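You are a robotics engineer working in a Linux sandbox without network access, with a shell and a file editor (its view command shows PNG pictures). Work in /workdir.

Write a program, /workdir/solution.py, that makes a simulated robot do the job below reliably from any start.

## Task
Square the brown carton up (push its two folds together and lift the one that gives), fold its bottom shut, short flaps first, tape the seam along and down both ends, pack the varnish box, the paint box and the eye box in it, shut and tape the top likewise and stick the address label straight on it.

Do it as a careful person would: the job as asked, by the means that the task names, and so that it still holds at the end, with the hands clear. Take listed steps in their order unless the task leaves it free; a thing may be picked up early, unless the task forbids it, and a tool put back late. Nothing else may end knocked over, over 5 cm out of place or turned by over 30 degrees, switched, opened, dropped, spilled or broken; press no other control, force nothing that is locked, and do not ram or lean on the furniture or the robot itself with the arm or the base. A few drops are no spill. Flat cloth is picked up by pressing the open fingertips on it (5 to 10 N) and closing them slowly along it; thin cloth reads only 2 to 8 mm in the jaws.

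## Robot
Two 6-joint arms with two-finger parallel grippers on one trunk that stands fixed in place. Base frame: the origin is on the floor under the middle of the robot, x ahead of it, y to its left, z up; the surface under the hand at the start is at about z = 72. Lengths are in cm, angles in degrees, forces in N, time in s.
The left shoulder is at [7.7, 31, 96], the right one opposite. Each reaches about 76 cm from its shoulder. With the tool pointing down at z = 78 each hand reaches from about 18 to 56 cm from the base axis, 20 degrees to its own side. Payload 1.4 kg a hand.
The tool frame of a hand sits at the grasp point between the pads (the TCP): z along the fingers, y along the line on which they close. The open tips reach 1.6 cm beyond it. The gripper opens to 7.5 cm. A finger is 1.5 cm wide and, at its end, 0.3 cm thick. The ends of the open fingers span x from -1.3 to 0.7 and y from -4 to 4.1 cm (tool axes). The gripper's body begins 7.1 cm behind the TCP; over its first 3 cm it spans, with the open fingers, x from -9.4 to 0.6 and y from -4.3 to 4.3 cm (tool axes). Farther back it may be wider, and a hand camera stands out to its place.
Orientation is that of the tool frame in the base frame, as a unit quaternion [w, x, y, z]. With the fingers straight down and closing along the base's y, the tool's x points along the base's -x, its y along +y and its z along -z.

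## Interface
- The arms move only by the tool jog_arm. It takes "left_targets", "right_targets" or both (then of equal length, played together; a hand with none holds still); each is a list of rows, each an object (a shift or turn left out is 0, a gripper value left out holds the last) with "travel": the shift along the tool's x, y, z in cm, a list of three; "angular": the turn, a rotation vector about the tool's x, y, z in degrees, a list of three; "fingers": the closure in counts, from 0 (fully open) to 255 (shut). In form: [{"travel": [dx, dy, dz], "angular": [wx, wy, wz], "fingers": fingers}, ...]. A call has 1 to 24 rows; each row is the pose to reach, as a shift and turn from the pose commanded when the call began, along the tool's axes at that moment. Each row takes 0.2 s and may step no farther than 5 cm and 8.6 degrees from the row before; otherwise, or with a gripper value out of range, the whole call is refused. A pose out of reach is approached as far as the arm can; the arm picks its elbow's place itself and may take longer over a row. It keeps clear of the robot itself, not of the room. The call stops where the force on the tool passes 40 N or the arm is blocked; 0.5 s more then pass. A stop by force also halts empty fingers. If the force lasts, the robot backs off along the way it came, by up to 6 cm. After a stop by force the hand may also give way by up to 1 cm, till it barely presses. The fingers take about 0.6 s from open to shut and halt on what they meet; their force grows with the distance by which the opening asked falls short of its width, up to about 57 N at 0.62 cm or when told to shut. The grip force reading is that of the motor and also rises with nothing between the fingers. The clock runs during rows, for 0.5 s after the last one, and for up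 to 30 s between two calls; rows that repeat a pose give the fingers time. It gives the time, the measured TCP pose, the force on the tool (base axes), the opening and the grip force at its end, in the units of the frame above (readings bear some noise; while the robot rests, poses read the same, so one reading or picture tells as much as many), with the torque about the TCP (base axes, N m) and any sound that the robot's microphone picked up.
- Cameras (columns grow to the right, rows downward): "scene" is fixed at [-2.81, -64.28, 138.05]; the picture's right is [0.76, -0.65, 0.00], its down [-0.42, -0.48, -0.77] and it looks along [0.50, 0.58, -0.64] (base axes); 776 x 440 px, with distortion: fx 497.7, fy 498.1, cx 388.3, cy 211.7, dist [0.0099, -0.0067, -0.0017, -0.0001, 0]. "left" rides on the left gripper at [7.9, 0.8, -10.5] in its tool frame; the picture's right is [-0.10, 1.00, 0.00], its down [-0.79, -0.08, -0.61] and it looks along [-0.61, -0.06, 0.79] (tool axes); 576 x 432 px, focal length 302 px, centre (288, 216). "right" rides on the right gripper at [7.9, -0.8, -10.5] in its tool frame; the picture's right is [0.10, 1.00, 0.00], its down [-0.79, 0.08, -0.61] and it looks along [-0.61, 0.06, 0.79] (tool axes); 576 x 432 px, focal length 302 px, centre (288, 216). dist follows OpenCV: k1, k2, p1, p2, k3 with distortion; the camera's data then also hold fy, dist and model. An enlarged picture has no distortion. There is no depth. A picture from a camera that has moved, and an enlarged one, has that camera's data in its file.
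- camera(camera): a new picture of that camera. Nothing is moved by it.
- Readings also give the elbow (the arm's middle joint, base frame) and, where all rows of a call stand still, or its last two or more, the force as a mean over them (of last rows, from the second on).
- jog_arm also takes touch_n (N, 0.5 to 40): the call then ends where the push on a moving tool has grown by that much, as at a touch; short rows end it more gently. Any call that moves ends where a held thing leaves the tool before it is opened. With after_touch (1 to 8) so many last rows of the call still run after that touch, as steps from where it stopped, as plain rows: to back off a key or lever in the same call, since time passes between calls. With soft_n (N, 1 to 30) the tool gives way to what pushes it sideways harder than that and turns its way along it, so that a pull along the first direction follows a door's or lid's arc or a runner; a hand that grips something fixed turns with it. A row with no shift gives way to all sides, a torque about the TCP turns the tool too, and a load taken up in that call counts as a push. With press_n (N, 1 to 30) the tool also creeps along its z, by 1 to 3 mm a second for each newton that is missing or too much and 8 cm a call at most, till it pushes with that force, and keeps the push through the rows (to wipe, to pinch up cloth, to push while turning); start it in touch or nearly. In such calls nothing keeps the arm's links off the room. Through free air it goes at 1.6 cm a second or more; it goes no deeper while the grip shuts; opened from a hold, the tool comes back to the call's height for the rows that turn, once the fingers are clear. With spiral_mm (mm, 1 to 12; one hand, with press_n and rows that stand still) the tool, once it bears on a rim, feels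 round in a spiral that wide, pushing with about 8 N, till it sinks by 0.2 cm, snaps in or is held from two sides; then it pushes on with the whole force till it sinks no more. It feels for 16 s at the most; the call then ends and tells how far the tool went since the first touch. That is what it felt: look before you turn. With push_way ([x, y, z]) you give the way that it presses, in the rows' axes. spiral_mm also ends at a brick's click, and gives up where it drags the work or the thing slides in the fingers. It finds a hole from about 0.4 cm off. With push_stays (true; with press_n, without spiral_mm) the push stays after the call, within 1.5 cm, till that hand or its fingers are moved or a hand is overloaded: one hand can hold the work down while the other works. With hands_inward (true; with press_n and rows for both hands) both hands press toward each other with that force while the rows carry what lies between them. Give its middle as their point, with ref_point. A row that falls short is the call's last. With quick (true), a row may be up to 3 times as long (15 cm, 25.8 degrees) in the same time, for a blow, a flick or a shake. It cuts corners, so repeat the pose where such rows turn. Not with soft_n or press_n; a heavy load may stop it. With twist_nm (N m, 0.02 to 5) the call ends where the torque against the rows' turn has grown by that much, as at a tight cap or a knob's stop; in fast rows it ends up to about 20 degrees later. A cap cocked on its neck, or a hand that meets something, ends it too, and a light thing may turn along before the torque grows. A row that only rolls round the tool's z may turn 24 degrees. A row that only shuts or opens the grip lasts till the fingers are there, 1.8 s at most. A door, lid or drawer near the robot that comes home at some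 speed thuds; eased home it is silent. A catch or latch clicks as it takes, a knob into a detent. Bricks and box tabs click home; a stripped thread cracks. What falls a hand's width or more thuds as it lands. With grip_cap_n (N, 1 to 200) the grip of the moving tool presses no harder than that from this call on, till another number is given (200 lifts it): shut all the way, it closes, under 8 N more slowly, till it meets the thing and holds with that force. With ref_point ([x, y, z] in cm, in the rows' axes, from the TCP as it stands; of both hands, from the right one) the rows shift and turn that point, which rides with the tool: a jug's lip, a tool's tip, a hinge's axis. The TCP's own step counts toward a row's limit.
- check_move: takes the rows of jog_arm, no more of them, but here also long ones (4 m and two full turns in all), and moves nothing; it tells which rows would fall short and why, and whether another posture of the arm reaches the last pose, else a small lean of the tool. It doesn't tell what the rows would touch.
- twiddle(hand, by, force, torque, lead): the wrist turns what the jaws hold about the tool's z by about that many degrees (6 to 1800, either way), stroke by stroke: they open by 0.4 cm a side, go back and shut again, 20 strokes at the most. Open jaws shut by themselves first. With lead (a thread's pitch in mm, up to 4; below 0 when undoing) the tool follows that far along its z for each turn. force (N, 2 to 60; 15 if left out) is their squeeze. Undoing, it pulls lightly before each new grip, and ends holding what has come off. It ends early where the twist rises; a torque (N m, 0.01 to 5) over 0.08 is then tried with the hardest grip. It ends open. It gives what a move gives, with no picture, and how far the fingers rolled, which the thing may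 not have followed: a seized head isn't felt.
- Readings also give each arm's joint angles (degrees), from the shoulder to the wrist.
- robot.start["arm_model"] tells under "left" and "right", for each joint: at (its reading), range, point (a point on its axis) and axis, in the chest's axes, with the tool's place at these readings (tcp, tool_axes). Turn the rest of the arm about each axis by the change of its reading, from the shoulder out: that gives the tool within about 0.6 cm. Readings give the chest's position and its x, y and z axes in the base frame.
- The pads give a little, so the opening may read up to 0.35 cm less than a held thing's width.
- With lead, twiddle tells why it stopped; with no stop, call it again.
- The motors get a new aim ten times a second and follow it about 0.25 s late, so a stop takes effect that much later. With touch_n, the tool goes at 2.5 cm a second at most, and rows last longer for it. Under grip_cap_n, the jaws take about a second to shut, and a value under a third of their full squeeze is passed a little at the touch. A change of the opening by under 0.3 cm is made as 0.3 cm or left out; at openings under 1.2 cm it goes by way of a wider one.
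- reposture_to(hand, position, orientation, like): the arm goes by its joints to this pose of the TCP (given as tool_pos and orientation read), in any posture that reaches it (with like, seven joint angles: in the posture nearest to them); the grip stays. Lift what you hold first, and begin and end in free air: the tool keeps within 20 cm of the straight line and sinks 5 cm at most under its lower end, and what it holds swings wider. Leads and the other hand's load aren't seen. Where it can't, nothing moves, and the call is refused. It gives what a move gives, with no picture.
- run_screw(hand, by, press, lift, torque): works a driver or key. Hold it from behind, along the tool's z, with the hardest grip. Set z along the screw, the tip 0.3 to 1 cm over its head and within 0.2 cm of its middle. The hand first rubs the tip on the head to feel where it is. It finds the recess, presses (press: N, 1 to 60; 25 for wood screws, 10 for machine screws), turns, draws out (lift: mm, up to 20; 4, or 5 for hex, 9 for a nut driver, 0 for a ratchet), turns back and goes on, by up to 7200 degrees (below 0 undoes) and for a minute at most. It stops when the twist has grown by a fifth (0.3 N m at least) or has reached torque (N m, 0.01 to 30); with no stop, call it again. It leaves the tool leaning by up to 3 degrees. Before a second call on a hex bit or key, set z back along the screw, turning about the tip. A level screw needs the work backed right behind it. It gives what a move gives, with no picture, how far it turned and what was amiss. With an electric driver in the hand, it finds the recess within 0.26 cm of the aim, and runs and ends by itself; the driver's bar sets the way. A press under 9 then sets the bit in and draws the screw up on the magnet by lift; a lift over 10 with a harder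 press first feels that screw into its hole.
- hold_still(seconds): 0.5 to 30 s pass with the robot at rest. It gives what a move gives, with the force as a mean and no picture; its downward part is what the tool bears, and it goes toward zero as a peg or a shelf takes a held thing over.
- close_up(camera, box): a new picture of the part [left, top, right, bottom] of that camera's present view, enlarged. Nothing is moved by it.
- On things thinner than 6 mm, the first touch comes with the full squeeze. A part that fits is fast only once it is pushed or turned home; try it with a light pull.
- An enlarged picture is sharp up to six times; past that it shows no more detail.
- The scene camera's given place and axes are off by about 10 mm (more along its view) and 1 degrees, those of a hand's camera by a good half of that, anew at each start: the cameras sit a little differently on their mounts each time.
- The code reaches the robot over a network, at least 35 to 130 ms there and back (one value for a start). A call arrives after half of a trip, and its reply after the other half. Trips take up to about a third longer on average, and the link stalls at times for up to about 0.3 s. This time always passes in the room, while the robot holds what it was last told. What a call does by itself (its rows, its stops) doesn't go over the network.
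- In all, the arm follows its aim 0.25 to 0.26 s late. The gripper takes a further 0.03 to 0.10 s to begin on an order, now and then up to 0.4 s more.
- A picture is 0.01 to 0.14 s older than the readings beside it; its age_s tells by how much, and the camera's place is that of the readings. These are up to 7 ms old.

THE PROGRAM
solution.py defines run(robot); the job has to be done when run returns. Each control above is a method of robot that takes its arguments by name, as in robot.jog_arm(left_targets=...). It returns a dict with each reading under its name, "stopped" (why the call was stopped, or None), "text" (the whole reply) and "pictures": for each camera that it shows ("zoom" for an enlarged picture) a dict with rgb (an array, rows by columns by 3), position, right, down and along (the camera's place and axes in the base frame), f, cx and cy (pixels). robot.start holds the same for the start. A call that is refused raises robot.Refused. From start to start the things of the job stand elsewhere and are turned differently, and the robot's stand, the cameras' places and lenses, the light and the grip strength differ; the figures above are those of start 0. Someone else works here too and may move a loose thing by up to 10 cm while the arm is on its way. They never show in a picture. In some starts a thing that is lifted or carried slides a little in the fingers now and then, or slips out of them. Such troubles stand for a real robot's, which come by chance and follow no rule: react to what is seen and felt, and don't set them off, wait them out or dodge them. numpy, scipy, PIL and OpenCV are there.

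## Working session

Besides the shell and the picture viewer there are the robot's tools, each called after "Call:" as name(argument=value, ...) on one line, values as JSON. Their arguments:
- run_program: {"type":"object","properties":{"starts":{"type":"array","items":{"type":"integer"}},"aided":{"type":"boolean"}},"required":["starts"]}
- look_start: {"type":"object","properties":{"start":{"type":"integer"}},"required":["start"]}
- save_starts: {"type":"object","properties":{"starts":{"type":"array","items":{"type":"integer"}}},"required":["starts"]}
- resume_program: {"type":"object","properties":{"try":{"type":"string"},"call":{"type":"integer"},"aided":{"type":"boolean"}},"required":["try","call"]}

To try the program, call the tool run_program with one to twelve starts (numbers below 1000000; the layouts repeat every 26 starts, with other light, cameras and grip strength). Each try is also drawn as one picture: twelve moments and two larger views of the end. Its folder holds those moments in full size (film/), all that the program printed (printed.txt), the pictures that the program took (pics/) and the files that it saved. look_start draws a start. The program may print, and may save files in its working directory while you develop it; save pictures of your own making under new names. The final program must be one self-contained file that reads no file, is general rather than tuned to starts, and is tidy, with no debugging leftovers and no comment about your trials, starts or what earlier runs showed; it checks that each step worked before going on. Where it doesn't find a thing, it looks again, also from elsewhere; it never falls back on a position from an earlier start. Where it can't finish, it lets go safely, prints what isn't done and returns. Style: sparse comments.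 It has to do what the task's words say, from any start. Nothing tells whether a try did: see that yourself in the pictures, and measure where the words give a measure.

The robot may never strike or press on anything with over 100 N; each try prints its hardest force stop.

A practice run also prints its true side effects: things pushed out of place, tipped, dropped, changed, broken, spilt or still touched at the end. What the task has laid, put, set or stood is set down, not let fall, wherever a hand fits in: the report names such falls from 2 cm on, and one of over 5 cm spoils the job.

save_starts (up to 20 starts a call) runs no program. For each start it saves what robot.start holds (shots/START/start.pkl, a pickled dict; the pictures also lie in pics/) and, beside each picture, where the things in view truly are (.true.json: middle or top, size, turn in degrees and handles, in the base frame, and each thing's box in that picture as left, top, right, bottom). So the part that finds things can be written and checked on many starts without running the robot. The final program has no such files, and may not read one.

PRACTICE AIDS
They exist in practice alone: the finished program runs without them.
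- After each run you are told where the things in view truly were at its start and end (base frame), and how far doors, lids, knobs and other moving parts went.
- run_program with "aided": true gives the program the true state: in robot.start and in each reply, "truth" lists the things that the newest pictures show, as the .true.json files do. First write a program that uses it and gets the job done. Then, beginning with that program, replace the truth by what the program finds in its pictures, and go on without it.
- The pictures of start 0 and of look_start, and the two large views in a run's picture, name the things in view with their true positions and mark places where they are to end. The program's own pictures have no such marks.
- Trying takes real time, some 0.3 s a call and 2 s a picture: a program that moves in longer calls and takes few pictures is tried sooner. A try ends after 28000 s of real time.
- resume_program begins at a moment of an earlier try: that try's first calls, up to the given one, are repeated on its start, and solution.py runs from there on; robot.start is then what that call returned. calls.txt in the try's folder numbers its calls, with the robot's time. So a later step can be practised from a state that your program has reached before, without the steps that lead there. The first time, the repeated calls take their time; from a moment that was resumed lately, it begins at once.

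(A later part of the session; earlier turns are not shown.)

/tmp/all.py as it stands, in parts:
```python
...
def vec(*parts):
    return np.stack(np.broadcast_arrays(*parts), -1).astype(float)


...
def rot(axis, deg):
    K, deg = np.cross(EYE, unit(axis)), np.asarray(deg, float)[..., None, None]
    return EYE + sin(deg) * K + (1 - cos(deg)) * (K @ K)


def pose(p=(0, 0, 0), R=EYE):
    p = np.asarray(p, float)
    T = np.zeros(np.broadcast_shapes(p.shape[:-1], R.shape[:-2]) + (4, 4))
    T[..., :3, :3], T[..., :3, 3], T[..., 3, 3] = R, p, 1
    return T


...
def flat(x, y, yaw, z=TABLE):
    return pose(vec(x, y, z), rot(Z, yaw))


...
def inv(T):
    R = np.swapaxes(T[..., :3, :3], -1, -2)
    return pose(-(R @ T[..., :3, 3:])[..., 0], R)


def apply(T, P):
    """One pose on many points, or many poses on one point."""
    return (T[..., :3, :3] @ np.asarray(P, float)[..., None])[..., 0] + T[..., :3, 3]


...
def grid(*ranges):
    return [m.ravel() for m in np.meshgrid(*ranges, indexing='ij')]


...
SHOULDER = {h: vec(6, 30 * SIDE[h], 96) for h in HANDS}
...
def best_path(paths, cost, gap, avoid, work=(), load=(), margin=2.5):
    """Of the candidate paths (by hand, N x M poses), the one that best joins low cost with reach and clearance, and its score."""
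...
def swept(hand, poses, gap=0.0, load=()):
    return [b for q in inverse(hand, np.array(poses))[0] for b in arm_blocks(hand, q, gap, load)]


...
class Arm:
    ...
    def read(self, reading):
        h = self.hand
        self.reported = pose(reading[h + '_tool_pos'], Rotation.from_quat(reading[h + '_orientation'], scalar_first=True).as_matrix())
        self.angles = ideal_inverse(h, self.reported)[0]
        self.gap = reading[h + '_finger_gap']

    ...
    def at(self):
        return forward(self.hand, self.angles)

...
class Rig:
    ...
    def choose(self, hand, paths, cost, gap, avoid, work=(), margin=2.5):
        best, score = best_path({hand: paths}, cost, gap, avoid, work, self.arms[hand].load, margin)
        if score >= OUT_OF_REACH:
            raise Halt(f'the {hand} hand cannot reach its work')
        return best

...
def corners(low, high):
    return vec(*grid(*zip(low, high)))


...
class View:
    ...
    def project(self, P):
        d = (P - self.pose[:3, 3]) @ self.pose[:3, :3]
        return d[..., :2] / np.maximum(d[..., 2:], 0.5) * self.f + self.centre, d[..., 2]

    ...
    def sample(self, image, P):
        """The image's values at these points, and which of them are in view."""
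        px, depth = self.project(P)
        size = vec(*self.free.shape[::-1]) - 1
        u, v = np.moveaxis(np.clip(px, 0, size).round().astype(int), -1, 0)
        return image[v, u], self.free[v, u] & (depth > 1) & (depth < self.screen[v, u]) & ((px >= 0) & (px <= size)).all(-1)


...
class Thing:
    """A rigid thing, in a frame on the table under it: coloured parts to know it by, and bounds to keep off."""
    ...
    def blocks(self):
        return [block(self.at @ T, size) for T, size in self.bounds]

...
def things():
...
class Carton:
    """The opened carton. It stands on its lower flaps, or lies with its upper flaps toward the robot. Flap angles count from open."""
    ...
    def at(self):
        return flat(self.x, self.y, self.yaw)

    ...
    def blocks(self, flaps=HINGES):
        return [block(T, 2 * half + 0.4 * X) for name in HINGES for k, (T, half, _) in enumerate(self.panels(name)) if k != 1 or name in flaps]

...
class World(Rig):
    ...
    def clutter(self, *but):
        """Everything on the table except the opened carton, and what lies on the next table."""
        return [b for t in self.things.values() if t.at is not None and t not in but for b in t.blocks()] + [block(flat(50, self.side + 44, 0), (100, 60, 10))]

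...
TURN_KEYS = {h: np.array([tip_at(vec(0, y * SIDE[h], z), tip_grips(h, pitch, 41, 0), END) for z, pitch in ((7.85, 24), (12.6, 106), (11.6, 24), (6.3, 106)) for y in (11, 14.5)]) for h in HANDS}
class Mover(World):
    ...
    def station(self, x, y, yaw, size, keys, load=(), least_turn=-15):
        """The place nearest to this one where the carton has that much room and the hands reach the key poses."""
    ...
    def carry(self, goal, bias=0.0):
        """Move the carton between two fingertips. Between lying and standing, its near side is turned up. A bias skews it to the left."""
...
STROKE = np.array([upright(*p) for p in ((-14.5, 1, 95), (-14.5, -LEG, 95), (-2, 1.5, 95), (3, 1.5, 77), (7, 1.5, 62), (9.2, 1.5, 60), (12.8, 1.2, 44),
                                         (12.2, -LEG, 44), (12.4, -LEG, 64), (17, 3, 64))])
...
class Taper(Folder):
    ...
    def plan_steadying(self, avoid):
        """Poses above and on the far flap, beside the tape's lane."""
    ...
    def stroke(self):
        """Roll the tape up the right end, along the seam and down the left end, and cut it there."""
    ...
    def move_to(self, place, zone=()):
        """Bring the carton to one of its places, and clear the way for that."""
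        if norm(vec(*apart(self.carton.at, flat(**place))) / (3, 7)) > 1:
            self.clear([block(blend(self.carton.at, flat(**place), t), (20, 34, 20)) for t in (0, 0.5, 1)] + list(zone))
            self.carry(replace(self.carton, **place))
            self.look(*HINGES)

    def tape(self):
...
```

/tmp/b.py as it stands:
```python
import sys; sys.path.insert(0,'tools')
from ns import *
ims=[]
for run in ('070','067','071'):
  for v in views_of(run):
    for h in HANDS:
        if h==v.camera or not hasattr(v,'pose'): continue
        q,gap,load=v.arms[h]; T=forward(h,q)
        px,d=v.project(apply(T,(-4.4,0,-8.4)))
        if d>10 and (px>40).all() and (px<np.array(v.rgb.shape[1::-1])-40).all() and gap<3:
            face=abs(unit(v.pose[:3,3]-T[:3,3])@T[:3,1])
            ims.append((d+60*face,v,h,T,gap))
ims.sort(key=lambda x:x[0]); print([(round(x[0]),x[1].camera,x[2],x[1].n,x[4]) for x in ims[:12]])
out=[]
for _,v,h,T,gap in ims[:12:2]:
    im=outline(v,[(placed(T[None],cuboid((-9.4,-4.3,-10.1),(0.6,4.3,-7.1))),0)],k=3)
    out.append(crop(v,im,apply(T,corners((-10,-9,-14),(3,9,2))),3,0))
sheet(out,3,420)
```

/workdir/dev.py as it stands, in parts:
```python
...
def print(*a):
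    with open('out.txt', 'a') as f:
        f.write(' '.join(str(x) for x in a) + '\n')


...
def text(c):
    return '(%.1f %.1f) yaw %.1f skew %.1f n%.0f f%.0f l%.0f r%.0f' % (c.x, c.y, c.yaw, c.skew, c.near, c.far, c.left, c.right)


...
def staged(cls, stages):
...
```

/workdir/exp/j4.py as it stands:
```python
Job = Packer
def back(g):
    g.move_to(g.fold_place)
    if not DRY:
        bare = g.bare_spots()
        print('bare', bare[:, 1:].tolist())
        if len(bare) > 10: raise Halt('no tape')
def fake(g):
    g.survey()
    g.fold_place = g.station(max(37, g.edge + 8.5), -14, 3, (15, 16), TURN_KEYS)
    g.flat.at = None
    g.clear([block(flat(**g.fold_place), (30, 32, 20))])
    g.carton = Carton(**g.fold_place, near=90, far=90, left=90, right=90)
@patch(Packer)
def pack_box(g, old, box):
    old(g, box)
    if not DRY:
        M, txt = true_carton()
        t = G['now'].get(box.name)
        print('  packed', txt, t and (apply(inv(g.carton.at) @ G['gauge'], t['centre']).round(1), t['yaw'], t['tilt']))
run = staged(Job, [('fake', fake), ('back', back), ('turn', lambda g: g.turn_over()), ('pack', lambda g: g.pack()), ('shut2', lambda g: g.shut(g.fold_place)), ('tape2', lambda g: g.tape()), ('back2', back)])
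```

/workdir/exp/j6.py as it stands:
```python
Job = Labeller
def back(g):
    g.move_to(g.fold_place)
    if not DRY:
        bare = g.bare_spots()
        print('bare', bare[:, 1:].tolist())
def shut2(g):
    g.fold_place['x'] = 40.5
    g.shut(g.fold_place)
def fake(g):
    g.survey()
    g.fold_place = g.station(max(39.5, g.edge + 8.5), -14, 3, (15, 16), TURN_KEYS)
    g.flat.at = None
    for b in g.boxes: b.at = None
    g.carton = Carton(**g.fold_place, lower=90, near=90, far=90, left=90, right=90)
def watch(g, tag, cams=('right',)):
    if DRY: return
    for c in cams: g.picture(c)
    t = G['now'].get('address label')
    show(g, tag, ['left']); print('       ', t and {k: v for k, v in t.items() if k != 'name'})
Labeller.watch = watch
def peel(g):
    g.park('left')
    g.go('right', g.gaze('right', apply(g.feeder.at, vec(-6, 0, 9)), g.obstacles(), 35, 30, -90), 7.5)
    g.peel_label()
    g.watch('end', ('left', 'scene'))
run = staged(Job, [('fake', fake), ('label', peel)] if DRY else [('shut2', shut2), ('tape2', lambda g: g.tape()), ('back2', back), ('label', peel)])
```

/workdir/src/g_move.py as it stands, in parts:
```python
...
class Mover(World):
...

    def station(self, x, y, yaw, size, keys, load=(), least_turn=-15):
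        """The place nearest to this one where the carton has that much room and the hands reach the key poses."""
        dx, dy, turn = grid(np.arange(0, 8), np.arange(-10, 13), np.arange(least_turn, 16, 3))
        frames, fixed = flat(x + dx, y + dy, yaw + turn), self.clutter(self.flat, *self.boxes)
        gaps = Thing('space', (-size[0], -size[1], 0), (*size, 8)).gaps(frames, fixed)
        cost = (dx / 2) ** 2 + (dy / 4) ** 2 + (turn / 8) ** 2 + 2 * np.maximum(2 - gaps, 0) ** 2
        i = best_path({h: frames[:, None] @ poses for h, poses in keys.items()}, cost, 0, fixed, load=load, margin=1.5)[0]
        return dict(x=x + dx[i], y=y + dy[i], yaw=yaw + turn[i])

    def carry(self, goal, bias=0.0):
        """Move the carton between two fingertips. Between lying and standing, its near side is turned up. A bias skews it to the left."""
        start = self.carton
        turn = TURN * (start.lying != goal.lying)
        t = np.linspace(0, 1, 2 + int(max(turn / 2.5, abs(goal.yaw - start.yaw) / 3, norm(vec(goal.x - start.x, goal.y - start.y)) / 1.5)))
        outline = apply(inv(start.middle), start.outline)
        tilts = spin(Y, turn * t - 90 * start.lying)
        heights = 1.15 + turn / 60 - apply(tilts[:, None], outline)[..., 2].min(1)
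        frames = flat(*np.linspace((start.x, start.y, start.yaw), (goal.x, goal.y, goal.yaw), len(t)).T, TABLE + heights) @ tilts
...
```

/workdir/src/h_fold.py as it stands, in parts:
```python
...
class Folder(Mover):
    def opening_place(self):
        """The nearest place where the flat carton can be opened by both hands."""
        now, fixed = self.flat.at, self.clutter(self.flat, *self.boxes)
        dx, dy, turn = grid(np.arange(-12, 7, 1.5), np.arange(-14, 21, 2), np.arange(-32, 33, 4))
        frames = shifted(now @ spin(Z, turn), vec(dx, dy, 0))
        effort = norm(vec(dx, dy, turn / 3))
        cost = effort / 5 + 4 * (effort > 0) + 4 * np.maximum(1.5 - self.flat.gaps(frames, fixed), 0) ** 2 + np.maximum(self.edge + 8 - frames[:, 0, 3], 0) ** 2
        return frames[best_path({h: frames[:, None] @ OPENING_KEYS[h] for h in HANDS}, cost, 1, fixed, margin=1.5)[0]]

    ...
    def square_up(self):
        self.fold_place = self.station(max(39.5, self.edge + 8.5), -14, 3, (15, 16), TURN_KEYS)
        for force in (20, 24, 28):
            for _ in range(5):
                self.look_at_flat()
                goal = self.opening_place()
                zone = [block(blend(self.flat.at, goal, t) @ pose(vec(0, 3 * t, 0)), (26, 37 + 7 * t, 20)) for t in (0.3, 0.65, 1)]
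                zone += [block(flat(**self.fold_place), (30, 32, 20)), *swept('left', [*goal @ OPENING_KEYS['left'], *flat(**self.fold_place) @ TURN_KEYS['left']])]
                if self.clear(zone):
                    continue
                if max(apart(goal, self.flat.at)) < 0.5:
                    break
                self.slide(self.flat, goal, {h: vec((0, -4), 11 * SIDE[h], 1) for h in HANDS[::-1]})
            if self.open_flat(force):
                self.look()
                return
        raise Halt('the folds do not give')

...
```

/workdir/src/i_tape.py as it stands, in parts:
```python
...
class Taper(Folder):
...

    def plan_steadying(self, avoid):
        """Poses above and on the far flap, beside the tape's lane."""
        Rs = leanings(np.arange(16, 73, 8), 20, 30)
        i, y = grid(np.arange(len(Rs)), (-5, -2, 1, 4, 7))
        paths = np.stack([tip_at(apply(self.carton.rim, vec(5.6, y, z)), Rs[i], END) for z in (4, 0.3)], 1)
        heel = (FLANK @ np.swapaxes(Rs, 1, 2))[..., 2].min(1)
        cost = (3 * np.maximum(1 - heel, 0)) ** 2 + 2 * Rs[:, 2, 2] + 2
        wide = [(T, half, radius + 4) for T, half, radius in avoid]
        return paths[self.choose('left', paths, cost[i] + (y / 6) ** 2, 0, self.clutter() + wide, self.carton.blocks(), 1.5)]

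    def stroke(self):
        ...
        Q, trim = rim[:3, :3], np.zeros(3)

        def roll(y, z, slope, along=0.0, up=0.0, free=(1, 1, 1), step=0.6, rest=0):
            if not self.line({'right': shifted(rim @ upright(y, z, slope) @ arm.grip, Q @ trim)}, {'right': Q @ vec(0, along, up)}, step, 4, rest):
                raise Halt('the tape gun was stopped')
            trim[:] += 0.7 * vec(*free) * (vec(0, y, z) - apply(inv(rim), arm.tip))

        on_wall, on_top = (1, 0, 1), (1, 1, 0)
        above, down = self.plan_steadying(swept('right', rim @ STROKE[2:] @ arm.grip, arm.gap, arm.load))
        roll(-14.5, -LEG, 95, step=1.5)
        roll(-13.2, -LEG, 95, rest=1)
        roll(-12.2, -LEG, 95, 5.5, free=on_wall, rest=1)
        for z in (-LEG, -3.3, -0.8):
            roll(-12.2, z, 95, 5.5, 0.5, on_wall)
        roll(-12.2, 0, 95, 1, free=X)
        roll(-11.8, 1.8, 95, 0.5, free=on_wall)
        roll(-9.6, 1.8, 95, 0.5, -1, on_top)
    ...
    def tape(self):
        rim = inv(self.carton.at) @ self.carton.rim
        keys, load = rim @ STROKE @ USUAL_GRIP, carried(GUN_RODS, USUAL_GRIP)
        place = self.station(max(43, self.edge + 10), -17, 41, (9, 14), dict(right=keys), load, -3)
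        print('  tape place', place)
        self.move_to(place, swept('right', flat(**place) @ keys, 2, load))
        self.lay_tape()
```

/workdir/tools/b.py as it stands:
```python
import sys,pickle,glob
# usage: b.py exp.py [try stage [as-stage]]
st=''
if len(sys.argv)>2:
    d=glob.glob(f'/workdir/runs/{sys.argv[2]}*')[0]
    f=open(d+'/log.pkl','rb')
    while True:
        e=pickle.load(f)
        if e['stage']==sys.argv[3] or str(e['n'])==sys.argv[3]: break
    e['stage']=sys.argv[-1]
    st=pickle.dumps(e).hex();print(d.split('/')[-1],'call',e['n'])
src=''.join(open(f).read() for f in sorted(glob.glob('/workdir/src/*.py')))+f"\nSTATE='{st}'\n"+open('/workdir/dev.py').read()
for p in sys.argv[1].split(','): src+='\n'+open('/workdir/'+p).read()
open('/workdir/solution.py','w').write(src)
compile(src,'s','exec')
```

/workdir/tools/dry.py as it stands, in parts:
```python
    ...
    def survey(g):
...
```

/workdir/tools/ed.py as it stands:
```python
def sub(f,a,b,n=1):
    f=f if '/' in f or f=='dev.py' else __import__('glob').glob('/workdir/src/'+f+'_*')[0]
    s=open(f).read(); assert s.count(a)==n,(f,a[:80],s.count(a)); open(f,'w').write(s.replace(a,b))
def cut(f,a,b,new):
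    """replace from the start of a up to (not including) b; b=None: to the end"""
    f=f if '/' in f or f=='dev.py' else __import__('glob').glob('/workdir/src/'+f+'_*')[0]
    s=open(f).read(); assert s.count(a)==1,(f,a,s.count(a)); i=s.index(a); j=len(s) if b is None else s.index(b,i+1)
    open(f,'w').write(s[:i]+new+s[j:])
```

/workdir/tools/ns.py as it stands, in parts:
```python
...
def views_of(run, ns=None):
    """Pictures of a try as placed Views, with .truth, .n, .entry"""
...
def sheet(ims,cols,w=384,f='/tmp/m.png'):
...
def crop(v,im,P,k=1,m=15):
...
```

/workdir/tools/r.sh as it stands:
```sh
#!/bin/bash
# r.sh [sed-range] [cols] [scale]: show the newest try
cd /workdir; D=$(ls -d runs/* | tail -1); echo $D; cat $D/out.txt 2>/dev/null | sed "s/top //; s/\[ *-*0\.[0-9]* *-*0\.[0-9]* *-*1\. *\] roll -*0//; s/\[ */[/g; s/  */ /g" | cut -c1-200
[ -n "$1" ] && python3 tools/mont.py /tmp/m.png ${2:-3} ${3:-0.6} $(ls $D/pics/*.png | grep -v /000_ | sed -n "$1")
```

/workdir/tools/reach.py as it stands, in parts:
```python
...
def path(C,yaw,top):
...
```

```bash
cd /workdir && PYTHONPATH=tools python3 - <<'E'
from ed import *
cut('g','    def station(','    def carry(','''    def station(self, x, y, yaw, cost, size, keys, load=()):
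        """The cheapest of these places where the carton has that much room and the hands reach the key poses."""
        frames, fixed = flat(x, y, yaw), self.clutter(self.flat, *self.boxes)
        gaps = Thing('space', (-size[0], -size[1], 0), (*size, 8)).gaps(frames, fixed)
        i = best_path({h: frames[:, None] @ poses for h, poses in keys.items()}, cost + 2 * np.maximum(2 - gaps, 0) ** 2, 0, fixed, load=load, margin=1.5)[0]
        return dict(x=x[i], y=y[i], yaw=yaw[i])

''')
sub('h','''    def opening_place(self):''','''    def folding_place(self):
        out, y, yaw = grid(np.arange(8.0), np.arange(-24.0, -1), np.arange(-12.0, 19, 3))
        return self.station(max(39.5, self.edge + 8.5) + out, y, yaw, (out / 2) ** 2 + ((y + 14) / 4) ** 2 + ((yaw - 3) / 8) ** 2, (15, 16), TURN_KEYS)

    def opening_place(self):''')
sub('h','self.station(max(39.5, self.edge + 8.5), -14, 3, (15, 16), TURN_KEYS)','self.folding_place()')
cut('i','''        place = self.station(''','''        self.move_to(place, swept''','''        x, y, yaw = grid(np.arange(max(41.0, self.edge + 10), 51), np.arange(-24.0, -9), np.arange(35.0, 51, 2))
        off_seam = apply(inv(flat(x, y, yaw)), SHOULDER['left'])[:, 0]
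        cost = ((x - 46) / 3) ** 2 + ((y + 19) / 4) ** 2 + ((yaw - 43) / 6) ** 2 + np.maximum(3.5 - off_seam, 0) ** 2
        place = self.station(x, y, yaw, cost, (9, 14), dict(right=keys), load)
        print('  tape place', *place.values())
''')
import re
for f in ('exp/j4.py','exp/j5.py','exp/j6.py'):
    s=open(f).read(); s=re.sub(r'g\.station\(max.*TURN_KEYS\)','g.folding_place()',s); open(f,'w').write(s)
E
cat > exp/j5.py <<'E'
Job = Packer
def fake(g):
    g.survey()
    g.fold_place = g.folding_place()
    g.flat.at = None
    for b in g.boxes: b.at = None
    g.carton = Carton(**g.fold_place, lower=90, near=42, far=42, left=85, right=85)
    print('  score-', g.edge, text(g.carton), g.things['leaflet'].at[:2, 3])
run = staged(Job, [('fake', fake), ('tape2', lambda g: g.tape())])
E
python3 tools/b.py exp/j5.py && timeout 550 python3 tools/dry.py all v | grep -E "^---|score|lack|HALT|CRASH|tape place" | sed 's/calls.*//; s/skew.*r85//' | tr '\n' ' ' | sed 's/--- /\n/g' | cut -c1-330
```

```text
0    score- 25 (39.5 -18.0) yaw -6.0  [ 73.7  -24.84]   tape place 46.0 -19.0 43.0   score 93 ['left'] ['stroke', 'plan_steadying'] 22 [-2.6 -2.4] z [-0.16 -0.89 -0.44] x [-0.57  0.44 -0.69] 
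1    score 9 ['left', 'right'] ['folding_place', 'station'] 12 7 [1.8 1.8 5.4 5.4 5.4 5.4 2.  0.9] [1.8 1.8 5.4 5.4 5.4 5.4 4.2 4.4] z [ 0.65 -0.69 -0.31] x [-0.41  0.02 -0.91]   score- 16 (39.5 -16.0) yaw -3.0  [ 63.7 -25.9]   score 103 ['right'] ['tape', 'station'] 25 [5.4 5.4 5.4 5.4 5.4 5.4 5.4 0.  5.4 5.4] z [ 0.72  0.55 -0
2    score 67 ['left', 'right'] ['folding_place', 'station'] 10 10 [1.8 1.8 5.4 5.4 5.2 5.4 0.4 1.2] [1.8 1.8 5.4 5.4 5.4 5.4 5.4 5.4] z [ 0.69 -0.66 -0.31] x [-0.41  0.   -0.91]   score- 35 (43.5 -6.0) yaw 0.0  [ 81.28 -25.  ]   tape place 46 -19.0 43.0   score 93 ['left'] ['stroke', 'plan_steadying'] 22 [-2.6 -2.4] z [-0.16 -0
3    score- 30.0 (39.5 -13.0) yaw 0.0  [ 82.61 -21.  ]   tape place 46.0 -19.0 43.0   score 93 ['left'] ['stroke', 'plan_steadying'] 22 [-2.6 -2.4] z [-0.16 -0.89 -0.44] x [-0.57  0.44 -0.69] 
4    score- 20 (39.5 -19.0) yaw -6.0  [ 70.1  -22.34]   tape place 44.0 -22.0 39.0   score 92 ['left'] ['stroke', 'plan_steadying'] 23 [-2.6 -2.3] z [-0.16 -0.89 -0.44] x [-0.57  0.44 -0.69] 
5    score 9 ['left', 'right'] ['folding_place', 'station'] 15 5 [1.8 1.8 5.4 5.4 5.4 5.4 0.3 0.3] [1.8 1.8 5.4 5.4 5.4 5.4 5.4 5.4] z [ 0.62 -0.72 -0.31] x [-0.4   0.04 -0.91]   score- 25 (39.5 -20.0) yaw -6.0  [ 74.64 -31.99]   tape place 46.0 -19.0 43.0   score 93 ['left'] ['stroke', 'plan_steadying'] 22 [-2.6 -2.4] z [-0.16 
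6    score- 30.0 (39.5 -14.0) yaw 0.0  [ 78.29 -30.21]   tape place 46.0 -19.0 43.0   score 93 ['left'] ['stroke', 'plan_steadying'] 22 [-2.6 -2.4] z [-0.16 -0.89 -0.44] x [-0.57  0.44 -0.69] 
7    score- 35.0 (43.5 -12.0) yaw -3.0  [ 82.95 -22.61]   tape place 46.0 -19.0 43.0   score 93 ['left'] ['stroke', 'plan_steadying'] 22 [-2.6 -2.4] z [-0.16 -0.89 -0.44] x [-0.57  0.44 -0.69] 
8    score- 25.0 (39.5 -16.0) yaw -3.0  [ 75.07 -29.77]   tape place 46.0 -19.0 43.0   score 93 ['left'] ['stroke', 'plan_steadying'] 22 [-2.6 -2.4] z [-0.16 -0.89 -0.44] x [-0.57  0.44 -0.69] 
9    score- 25 (39.5 -18.0) yaw -6.0  [ 75.62 -10.27]   tape place 46.0 -19.0 43.0   score 93 ['left'] ['stroke', 'plan_steadying'] 22 [-2.6 -2.4] z [-0.16 -0.89 -0.44] x [-0.57  0.44 -0.69] 
10    score- 21 (39.5 -13.0) yaw 0.0  [70.9  -9.16]   score 7 ['right'] ['tape', 'station'] 25 [5.4 5.4 5.4 5.4 5.4 5.4 5.4 1.3 5.4 5.4] z [ 0.68  0.6  -0.42] x [-0.38 -0.2  -0.9 ]   tape place 44.0 -22.0 39.0   score 92 ['left'] ['stroke', 'plan_steadying'] 23 [-2.6 -2.3] z [-0.16 -0.89 -0.44] x [-0.57  0.44 -0.69] 
11    score 8 ['left', 'right'] ['folding_place', 'station'] 15 5 [1.8 1.8 5.4 5.4 5.4 5.4 0.3 0.3] [1.8 1.8 5.4 5.4 5.4 5.4 5.4 5.4] z [ 0.62 -0.72 -0.31] x [-0.4   0.04 -0.91]   score- 21 (39.5 -20.0) yaw -6.0  [ 68.21 -26.68]   score 18 ['right'] ['tape', 'station'] 27 [5.4 5.4 5.4 5.4 5.4 5.4 5.4 1.3 5.4 5.4] z [ 0.68  0.6  
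12    score- 26 (39.5 -16.0) yaw -3.0  [ 79.94 -24.64]   tape place 46.0 -19.0 43.0   score 93 ['left'] ['stroke', 'plan_steadying'] 22 [-2.6 -2.4] z [-0.16 -0.89 -0.44] x [-0.57  0.44 -0.69] 
13    score- 25 (39.5 -13.0) yaw 0.0  [ 68.49 -14.19]   score 12 ['right'] ['tape', 'station'] 25 [5.4 5.4 5.4 5.4 5.4 5.4 5.4 1.3 5.4 5.4] z [ 0.68  0.6  -0.42] x [-0.38 -0.2  -0.9 ]   tape place 44.0 -22.0 39.0   score 92 ['left'] ['stroke', 'plan_steadying'] 23 [-2.6 -2.3] z [-0.16 -0.89 -0.44] x [-0.57  0.44 -0.69] 
14    score- 20 (39.5 -13.0) yaw 0.0  [ 71.14 -12.7 ]   tape place 45.0 -20.0 41.0   score 92 ['left'] ['stroke', 'plan_steadying'] 25 [-2.6 -2.4] z [-0.16 -0.89 -0.44] x [-0.57  0.44 -0.69] 
15    score- 35.0 (43.5 -12.0) yaw -3.0  [ 78.14 -25.27]   tape place 46.0 -19.0 43.0   score 93 ['left'] ['stroke', 'plan_steadying'] 22 [-2.6 -2.4] z [-0.16 -0.89 -0.44] x [-0.57  0.44 -0.69] 
16    score- 30.0 (39.5 -13.0) yaw 0.0  [ 81.68 -19.13]   tape place 46.0 -19.0 43.0   score 93 ['left'] ['stroke', 'plan_steadying'] 22 [-2.6 -2.4] z [-0.16 -0.89 -0.44] x [-0.57  0.44 -0.69] 
17    score- 26 (39.5 -17.0) yaw -6.0  [ 72.61 -26.99]   tape place 45.0 -19.0 43.0   score 274 ['right'] ['f', 'pick'] -17 [5.4 5.4 5.4 5.4] z [ 0.14  0.1  -0.98] x [0.79 0.59 0.17] HALT Halt('the right hand cannot reach its work') [('tape', 1653), ('lay_tape', 1607), ('ready_gun', 1529), ('move_gun', 1519), ('shift', 1175), ('
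18    score- 21 (39.5 -13.0) yaw 0.0  [ 71.07 -15.5 ]   tape place 45.0 -20.0 41.0   score 92 ['left'] ['stroke', 'plan_steadying'] 25 [-2.6 -2.4] z [-0.16 -0.89 -0.44] x [-0.57  0.44 -0.69] 
19    score- 26 (39.5 -13.0) yaw 0.0  [ 80.86 -25.86]   tape place 46.0 -19.0 43.0   score 93 ['left'] ['stroke', 'plan_steadying'] 22 [-2.6 -2.4] z [-0.16 -0.89 -0.44] x [-0.57  0.44 -0.69] 
20    score- 26 (39.5 -13.0) yaw 0.0  [ 79.12 -17.62]   tape place 46.0 -19.0 43.0   score 93 ['left'] ['stroke', 'plan_steadying'] 22 [-2.6 -2.4] z [-0.16 -0.89 -0.44] x [-0.57  0.44 -0.69] 
21    score- 21 (39.5 -15.0) yaw -3.0  [ 76.21 -14.2 ]   tape place 46.0 -19.0 43.0   score 93 ['left'] ['stroke', 'plan_steadying'] 22 [-2.6 -2.4] z [-0.16 -0.89 -0.44] x [-0.57  0.44 -0.69] 
22    score- 31 (39.5 -13.0) yaw 0.0  [ 80.73 -20.81]   tape place 46.0 -19.0 43.0   score 93 ['left'] ['stroke', 'plan_steadying'] 22 [-2.6 -2.4] z [-0.16 -0.89 -0.44] x [-0.57  0.44 -0.69] 
23    score- 31 (39.5 -13.0) yaw 0.0  [81.66 -0.97]   tape place 45.0 -16.0 45.0   score 93 ['left'] ['stroke', 'plan_steadying'] 29 [-2.6 -2.4] z [-0.16 -0.89 -0.44] x [-0.57  0.44 -0.69] 
24    score- 30.0 (39.5 -13.0) yaw 0.0  [ 84.2  -25.57]   tape place 46.0 -19.0 43.0   score 93 ['left'] ['stroke', 'plan_steadying'] 22 [-2.6 -2.4] z [-0.16 -0.89 -0.44] x [-0.57  0.44 -0.69] 
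25    score- 20 (39.5 -17.0) yaw -3.0  [ 68.44 -27.35]   score 15 ['right'] ['tape', 'station'] 25 [5.4 5.4 5.4 5.4 5.4 5.4 5.4 1.3 5.4 5.4] z [ 0.68  0.6  -0.42] x [-0.38 -0.2  -0.9 ]   tape place 44.0 -22.0 39.0   score 92 ['left'] ['stroke', 'plan_steadying'] 23 [-2.6 -2.3] z [-0.16 -0.89 -0.44] x [-0.57  0.44 -0.69] 
```

```bash
cd /workdir && PYTHONPATH=tools python3 - <<'E'
from ed import *
sub('i','''        wide = [(T, half, radius + 4) for T, half, radius in avoid]
        return paths[self.choose('left', paths, cost[i] + (y / 6) ** 2, 0, self.clutter() + wide, self.carton.blocks(), 1.5)]''',
'''        arm, stroke = self.right, self.carton.rim @ STROKE[2:] @ self.right.grip
        avoid = swept('right', stroke, arm.gap, arm.load) + [(T, half, radius + 4) for T, half, radius in swept('right', stroke[3:], arm.gap)]
        return paths[self.choose('left', paths, cost[i] + (y / 6) ** 2, 0, self.clutter() + avoid, self.carton.blocks(), 1.5)]''')
sub('i','def plan_steadying(self, avoid):','def plan_steadying(self):')
sub('i',"self.plan_steadying(swept('right', rim @ STROKE[2:] @ arm.grip, arm.gap, arm.load))","self.plan_steadying()")
sub('i','max(41.0, self.edge + 10)','max(38.0, self.edge + 10)')
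E
python3 tools/b.py exp/j5.py && timeout 550 python3 tools/dry.py 1,13,0,4,23,11 v | grep -E "^---|score|lack|HALT|CRASH|tape place" | cut -c1-200;  python3 tools/b.py exp/j6.py 071_start39 tape2
```

```text
--- 1 calls 77 rows 596 pics 9 cpu 2
  score 9 ['left', 'right'] ['folding_place', 'station'] 12 7 [1.8 1.8 5.4 5.4 5.4 5.4 2.  0.9] [1.8 1.8 5.4 5.4 5.4 5.4 4.2 4.4] z [ 0.65 -0.69 -0.31] x [-0.41  0.02 -0.91]
  score- 16 (39.5 -16.0) yaw -3.0 skew 0.0 n42 f42 l85 r85 [ 63.7 -25.9]
  score 103 ['right'] ['tape', 'station'] 25 [5.4 5.4 5.4 5.4 5.4 5.4 5.4 0.  5.4 5.4] z [ 0.72  0.55 -0.42] x [-0.39 -0.18 -0.9 ]
  tape place 43.0 -24.0 35.0
--- 13 calls 75 rows 607 pics 9 cpu 2
  score- 25 (39.5 -13.0) yaw 0.0 skew 0.0 n42 f42 l85 r85 [ 68.49 -14.19]
  score 12 ['right'] ['tape', 'station'] 25 [5.4 5.4 5.4 5.4 5.4 5.4 5.4 1.3 5.4 5.4] z [ 0.68  0.6  -0.42] x [-0.38 -0.2  -0.9 ]
  tape place 44.0 -22.0 39.0
--- 0 calls 76 rows 634 pics 9 cpu 2
  score- 25 (39.5 -18.0) yaw -6.0 skew 0.0 n42 f42 l85 r85 [ 73.7  -24.84]
  tape place 46.0 -19.0 43.0
--- 4 calls 66 rows 547 pics 7 cpu 2
  score- 20 (39.5 -19.0) yaw -6.0 skew 0.0 n42 f42 l85 r85 [ 70.1  -22.34]
  tape place 44.0 -22.0 39.0
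--- 23 calls 75 rows 592 pics 9 cpu 2
  score- 31 (39.5 -13.0) yaw 0.0 skew 0.0 n42 f42 l85 r85 [81.66 -0.97]
  tape place 45 -16.0 45.0
--- 11 calls 76 rows 620 pics 9 cpu 2
  score 8 ['left', 'right'] ['folding_place', 'station'] 15 5 [1.8 1.8 5.4 5.4 5.4 5.4 0.3 0.3] [1.8 1.8 5.4 5.4 5.4 5.4 5.4 5.4] z [ 0.62 -0.72 -0.31] x [-0.4   0.04 -0.91]
  score- 21 (39.5 -20.0) yaw -6.0 skew 0.0 n42 f42 l85 r85 [ 68.21 -26.68]
  score 18 ['right'] ['tape', 'station'] 27 [5.4 5.4 5.4 5.4 5.4 5.4 5.4 1.3 5.4 5.4] z [ 0.68  0.6  -0.42] x [-0.38 -0.2  -0.9 ]
  tape place 44.0 -21.0 39.0
071_start39 call 633
```

Call:
resume_program(try="071_start39", call=633, aided=true)

```text
start 39: the program ran to its end; ended at 1339 s after 112 calls; force stops 0; side effects: order label is still touched; picture: runs/074_start39/film.png
truly, at the start (base frame, cm): varnish box middle [31.8, 23.4, 74.1], turned -7.0 degrees; brown carton inside top [31.9, -6.5, 79.8], turned -80.0 degrees; paint box middle [39.4, 12.9, 73.6], turned 85.0 degrees; eye box middle [43.6, 26.8, 73.4], turned -158.0 degrees; address label middle [57.8, 16.0, 79.5], turned -79.0 degrees; brown carton left bottom flap middle [27.4, -4.2, 72.8], turned to 0.0 degrees (shut 90.0, open 0.0); brown carton left wall middle [35.8, -2.8, 72.8], turned to 2.0 degrees (shut 90.0, open 0.0); brown carton front bottom flap middle [27.5, -7.2, 72.2], turned to 0.0 degrees (shut 90.0, open 0.0); brown carton left top flap middle [44.2, -1.3, 72.8], turned to 0.0 degrees (shut 90.0, open 0.0); brown carton back bottom flap middle [30.0, -22.0, 73.1], turned to 0.0 degrees (shut 90.0, open 0.0); brown carton back wall middle [38.8, -20.5, 73.1], turned to 178.0 degrees (shut 90.0, open 0.0); brown carton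 front top flap middle [45.1, -4.2, 72.2], turned to 0.0 degrees (shut 90.0, open 0.0); brown carton right bottom flap middle [30.9, -24.9, 72.4], turned to -0.0 degrees (shut 90.0, open 0.0); brown carton right wall middle [39.3, -23.5, 72.4], turned to 2.0 degrees (shut 90.0, open 0.0); brown carton back top flap middle [47.6, -19.0, 73.1], turned to 0.0 degrees (shut 90.0, open 0.0); brown carton right top flap middle [47.7, -22.1, 72.4], turned to -0.0 degrees (shut 90.0, open 0.0)
truly, at the end (base frame, cm): brown carton middle [46.9, -15.6, 77.2], turned -92.0 degrees; address label middle [54.0, 15.8, 84.7], turned -79.0 degrees; label feeder middle [60.3, 16.5, 75.7], turned -79.0 degrees; brown carton front top flap middle [43.1, -15.5, 82.3], turned to 90.3 degrees (shut 90.0, open 0.0); leaflet middle [67.5, -14.8, 85.3], turned -89.0 degrees; brown carton back top flap middle [35.3, -15.3, 82.3], turned to 90.3 degrees (shut 90.0, open 0.0); brown carton right top flap middle [39.0, -22.3, 81.9], turned to 90.0 degrees (shut 90.0, open 0.0); brown carton back wall middle [31.5, -15.2, 77.2], turned to 90.1 degrees (shut 90.0, open 0.0); brown carton right wall middle [38.9, -26.1, 77.2], turned to 89.9 degrees (shut 90.0, open 0.0)
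truly, parts that move: brown carton left bottom flap turns from 90 (shut) to 0 (open) degrees: 0 at the start, 0 to 89.7 on the way, 89.7 at the end; brown carton left wall turns from 90 (shut) to 0 (open) degrees: 2 at the start, 2 to 89.9 on the way, 89.9 at the end; brown carton front bottom flap turns from 90 (shut) to 0 (open) degrees: 0 at the start, 0 to 90 on the way, 90 at the end; brown carton left top flap turns from 90 (shut) to 0 (open) degrees: 0 at the start, 0 to 90 on the way, 90 at the end; brown carton back bottom flap turns from 90 (shut) to 0 (open) degrees: 0 at the start, 0 to 0 on the way, 0 at the end; brown carton back wall turns from 90 (shut) to 0 (open) degrees: 178 at the start, 90.1 to 178 on the way, 90.1 at the end; brown carton front top flap turns from 90 (shut) to 0 (open) degrees: 0 at the start, 0 to 90.3 on the way, 90.3 at the end; brown carton right bottom flap turns from 90 (shut) to 0 (open) degrees: -0 at the start, -0 to 89.7 on the way, 89.7 at the end
```

```bash
cd /workdir && tools/r.sh
```

```text
runs/074_start39
== tape2 call 633 t 1109.2
 score 12 ['right'] ['tape', 'station'] 24 [5.4 5.4 5.4 5.4 5.4 5.4 5.4 1.3 5.4 5.4]
 tape place 44.0 -22.0 39.0
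633 > carry (44.0 -22.0) yaw 39.0 skew 0.0 n45 f42 l87 r84
648 SEEN (44.2 -21.8) yaw 38.6 skew 0.0 n41 f43 l83 r88 like 0.89/1197 | TRUE (44.1 -21.9 z77.2) yaw 39.2 skew -0.1 up 1.00 Tb=41 Tf=42 Tl=86 Tr=86
649 > pick right tape gun
653 seen tape gun True [85.77 0.66] err -0.0 -0.1 yaw 0.5
663 seen tape gun True [210.13 0.49] err 0.9 -2.0 yaw -11.0
704 > release right [54.3 -53.9]
== back2 call 708 t 1267.0
708 > carry (40.5 -15.0) yaw 0.0 skew 0.0 n90 f90 l90 r90
723 SEEN (40.0 -14.9) yaw -1.3 skew 0.0 n125 f91 l132 r79 like 0.66/850 | TRUE (40.2 -14.9 z77.2) yaw -0.9 skew -0.1 up 1.00 Tb=90 Tf=90 Tl=90 Tr=90
bare []
== label call 729 t 1315.3
 dip 15 270
 735 before l [50.12 14.94 80.6 ] err [0.13 -0.12 0.22] felt [-1. 0.3 0.3] gap 3.02
 {'centre': [57.8, 16.0, 79.5], 'size': [7.6, 11.4, 0.0], 'yaw': -79.0, 'tilt': 0, 'foot_top_z': [79.4, 79.6]}
 737 round l [54.84 15.81 79.34] err [0.12 -0.22 0.26] felt [-0.3 -0. -0.3] gap 3.02
 {'centre': [57.8, 16.0, 79.5], 'size': [7.6, 11.4, 0.0], 'yaw': -79.0, 'tilt': 0, 'foot_top_z': [79.4, 79.6]}
 739 shut l [55.06 15.79 80.18] err [0.34 -0.24 1.1 ] felt [1.1 -0. -2. ] gap 0.04
 {'centre': [57.9, 16.0, 79.9], 'size': [7.6, 11.4, 0.0], 'yaw': -79.0, 'tilt': 0, 'foot_top_z': [79.5, 80.4]}
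 741 pulled l [52.59 15.65 80.75] err [-0.17 0.02 -0.34] felt [1.4 -0.2 -0.8] gap 0.04
 {'centre': [55.5, 16.1, 80.3], 'size': [7.6, 11.4, 0.0], 'yaw': -78.0, 'tilt': 6, 'foot_top_z': [79.5, 81.0]}
 743 lifted l [51.71 15.37 87.03] err [-0.07 -0.06 -0.06] felt [0.7 0.1 -0.3] gap 0.04
 {'centre': [54.0, 15.8, 84.7], 'size': [7.6, 11.4, 0.0], 'yaw': -79.0, 'tilt': 30, 'foot_top_z': [82.1, 87.3]}
 745 end l [51.71 15.37 87.03] err [-0.07 -0.06 -0.06] felt [0.7 0.1 -0.3] gap 0.04
 {'centre': [54.0, 15.8, 84.7], 'size': [7.6, 11.4, 0.0], 'yaw': -79.0, 'tilt': 31, 'foot_top_z': [82.0, 87.3]}
== end call 745 t 1339.1
```

```bash
cd /workdir && ls runs/074_start39/pics/*.png | tail -9; cat > /tmp/b.py <<'E'
import sys; sys.path.insert(0,'tools')
from ns import *
V=views_of('074',range(734,750)); out=[]
for v in V:
    F=v.entry['things']['label feeder']
    print(v.n,v.camera,v.entry['G']['gauge'][:3,3])
    im=cv2.resize(v.rgb,None,fx=3,fy=3,interpolation=cv2.INTER_CUBIC)
    out.append(crop(v,im,apply(F,corners((-17,-5,4),(4,5,16))),3,0) if v.camera!='left' else v.rgb[:,72:504])
sheet(out,4,400)
E
python3 /tmp/b.py
```

```text
runs/074_start39/pics/790_left.png
runs/074_start39/pics/793_right.png
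runs/074_start39/pics/799_right.png
runs/074_start39/pics/801_right.png
runs/074_start39/pics/803_right.png
runs/074_start39/pics/805_right.png
runs/074_start39/pics/807_right.png
runs/074_start39/pics/808_left.png
runs/074_start39/pics/809_scene.png
735 right [0.78 0.04 0.  ]
737 right [0.78 0.04 0.  ]
739 right [0.78 0.04 0.  ]
741 right [0.78 0.04 0.  ]
743 right [0.78 0.04 0.  ]
744 left [0.78 0.04 0.  ]
745 scene [0.78 0.04 0.  ]
```

View /tmp/m.png

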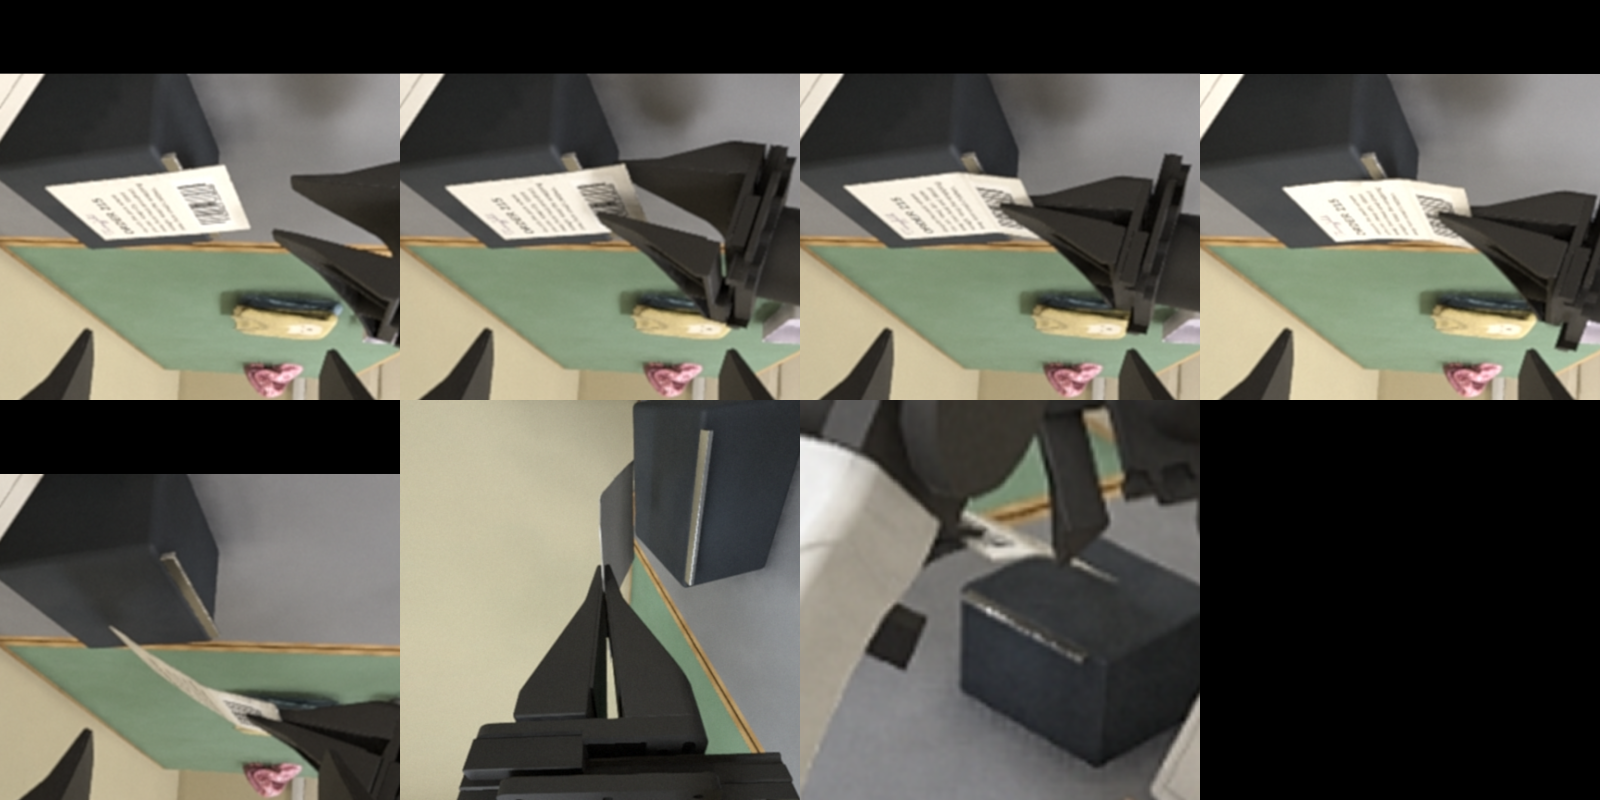

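```bash
cd /workdir && cat > /tmp/b.py <<'E'
import sys; sys.path.insert(0,'tools')
from ns import *
V=views_of('074')
print(sorted({t['name'] for v in V for t in v.truth or []}))
E
python3 /tmp/b.py; ls pics | head -30; ls runs/00*/pics/*zoom* 2>/dev/null | head
```

```text
['address label', 'brown carton', 'brown carton back top flap', 'brown carton back wall', 'brown carton front bottom flap', 'brown carton front top flap', 'brown carton left bottom flap', 'brown carton left top flap', 'brown carton left wall', 'brown carton right top flap', 'brown carton right wall', 'doll back', 'doll chest', 'eye box', 'folded yellow t-shirt', 'gift tray', 'label feeder', 'leaflet', 'left doll arm', 'red tape gun', 'varnish box']
runs/003_start25/pics/001_zoom.json
runs/003_start25/pics/001_zoom.png
runs/003_start25/pics/002_zoom.json
runs/003_start25/pics/002_zoom.png
runs/003_start25/pics/003_zoom.json
runs/003_start25/pics/003_zoom.png
runs/003_start25/pics/004_zoom.json
runs/003_start25/pics/004_zoom.png
runs/003_start25/pics/005_zoom.json
runs/003_start25/pics/005_zoom.png
```

View /workdir/runs/074_start39/film/11_1339s.png

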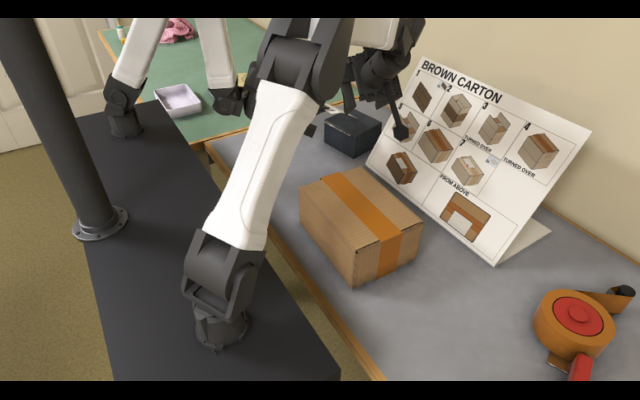

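```bash
cd /workdir && cat > /tmp/b.py <<'E'
import sys; sys.path.insert(0,'tools')
from ns import *
best=[]
for run in ('074','072','070','067'):
  for v in views_of(run):
    if not hasattr(v,'pose'): continue
    L=v.entry['things']['leaflet']@pose(vec(-9.65,0,0),rot(Y,26.8))
    P=apply(L,vec(0,*grid((-8,8),(0,12))))
    px,d=v.project(P); ok=v.sample(v.free,P)[1]
    if ok.all(): best.append((cv2.contourArea(cv2.convexHull(px.astype(np.float32))),v,L,v.project(apply(L,vec(0,np.array((12,-12,-12,12)),np.array((17,17,0,0)))))[0]))
best.sort(key=lambda b:-b[0]); out=[]
for a,v,L,px in best[:2]:
    H=cv2.getPerspectiveTransform(px.astype(np.float32),np.float32([(0,0),(720,0),(720,510),(0,510)]))
    out.append(cv2.warpPerspective(v.rgb,H,(720,510),flags=cv2.INTER_CUBIC))
sheet(out,2,640)
E
python3 /tmp/b.py
```

```text
(no output)
```

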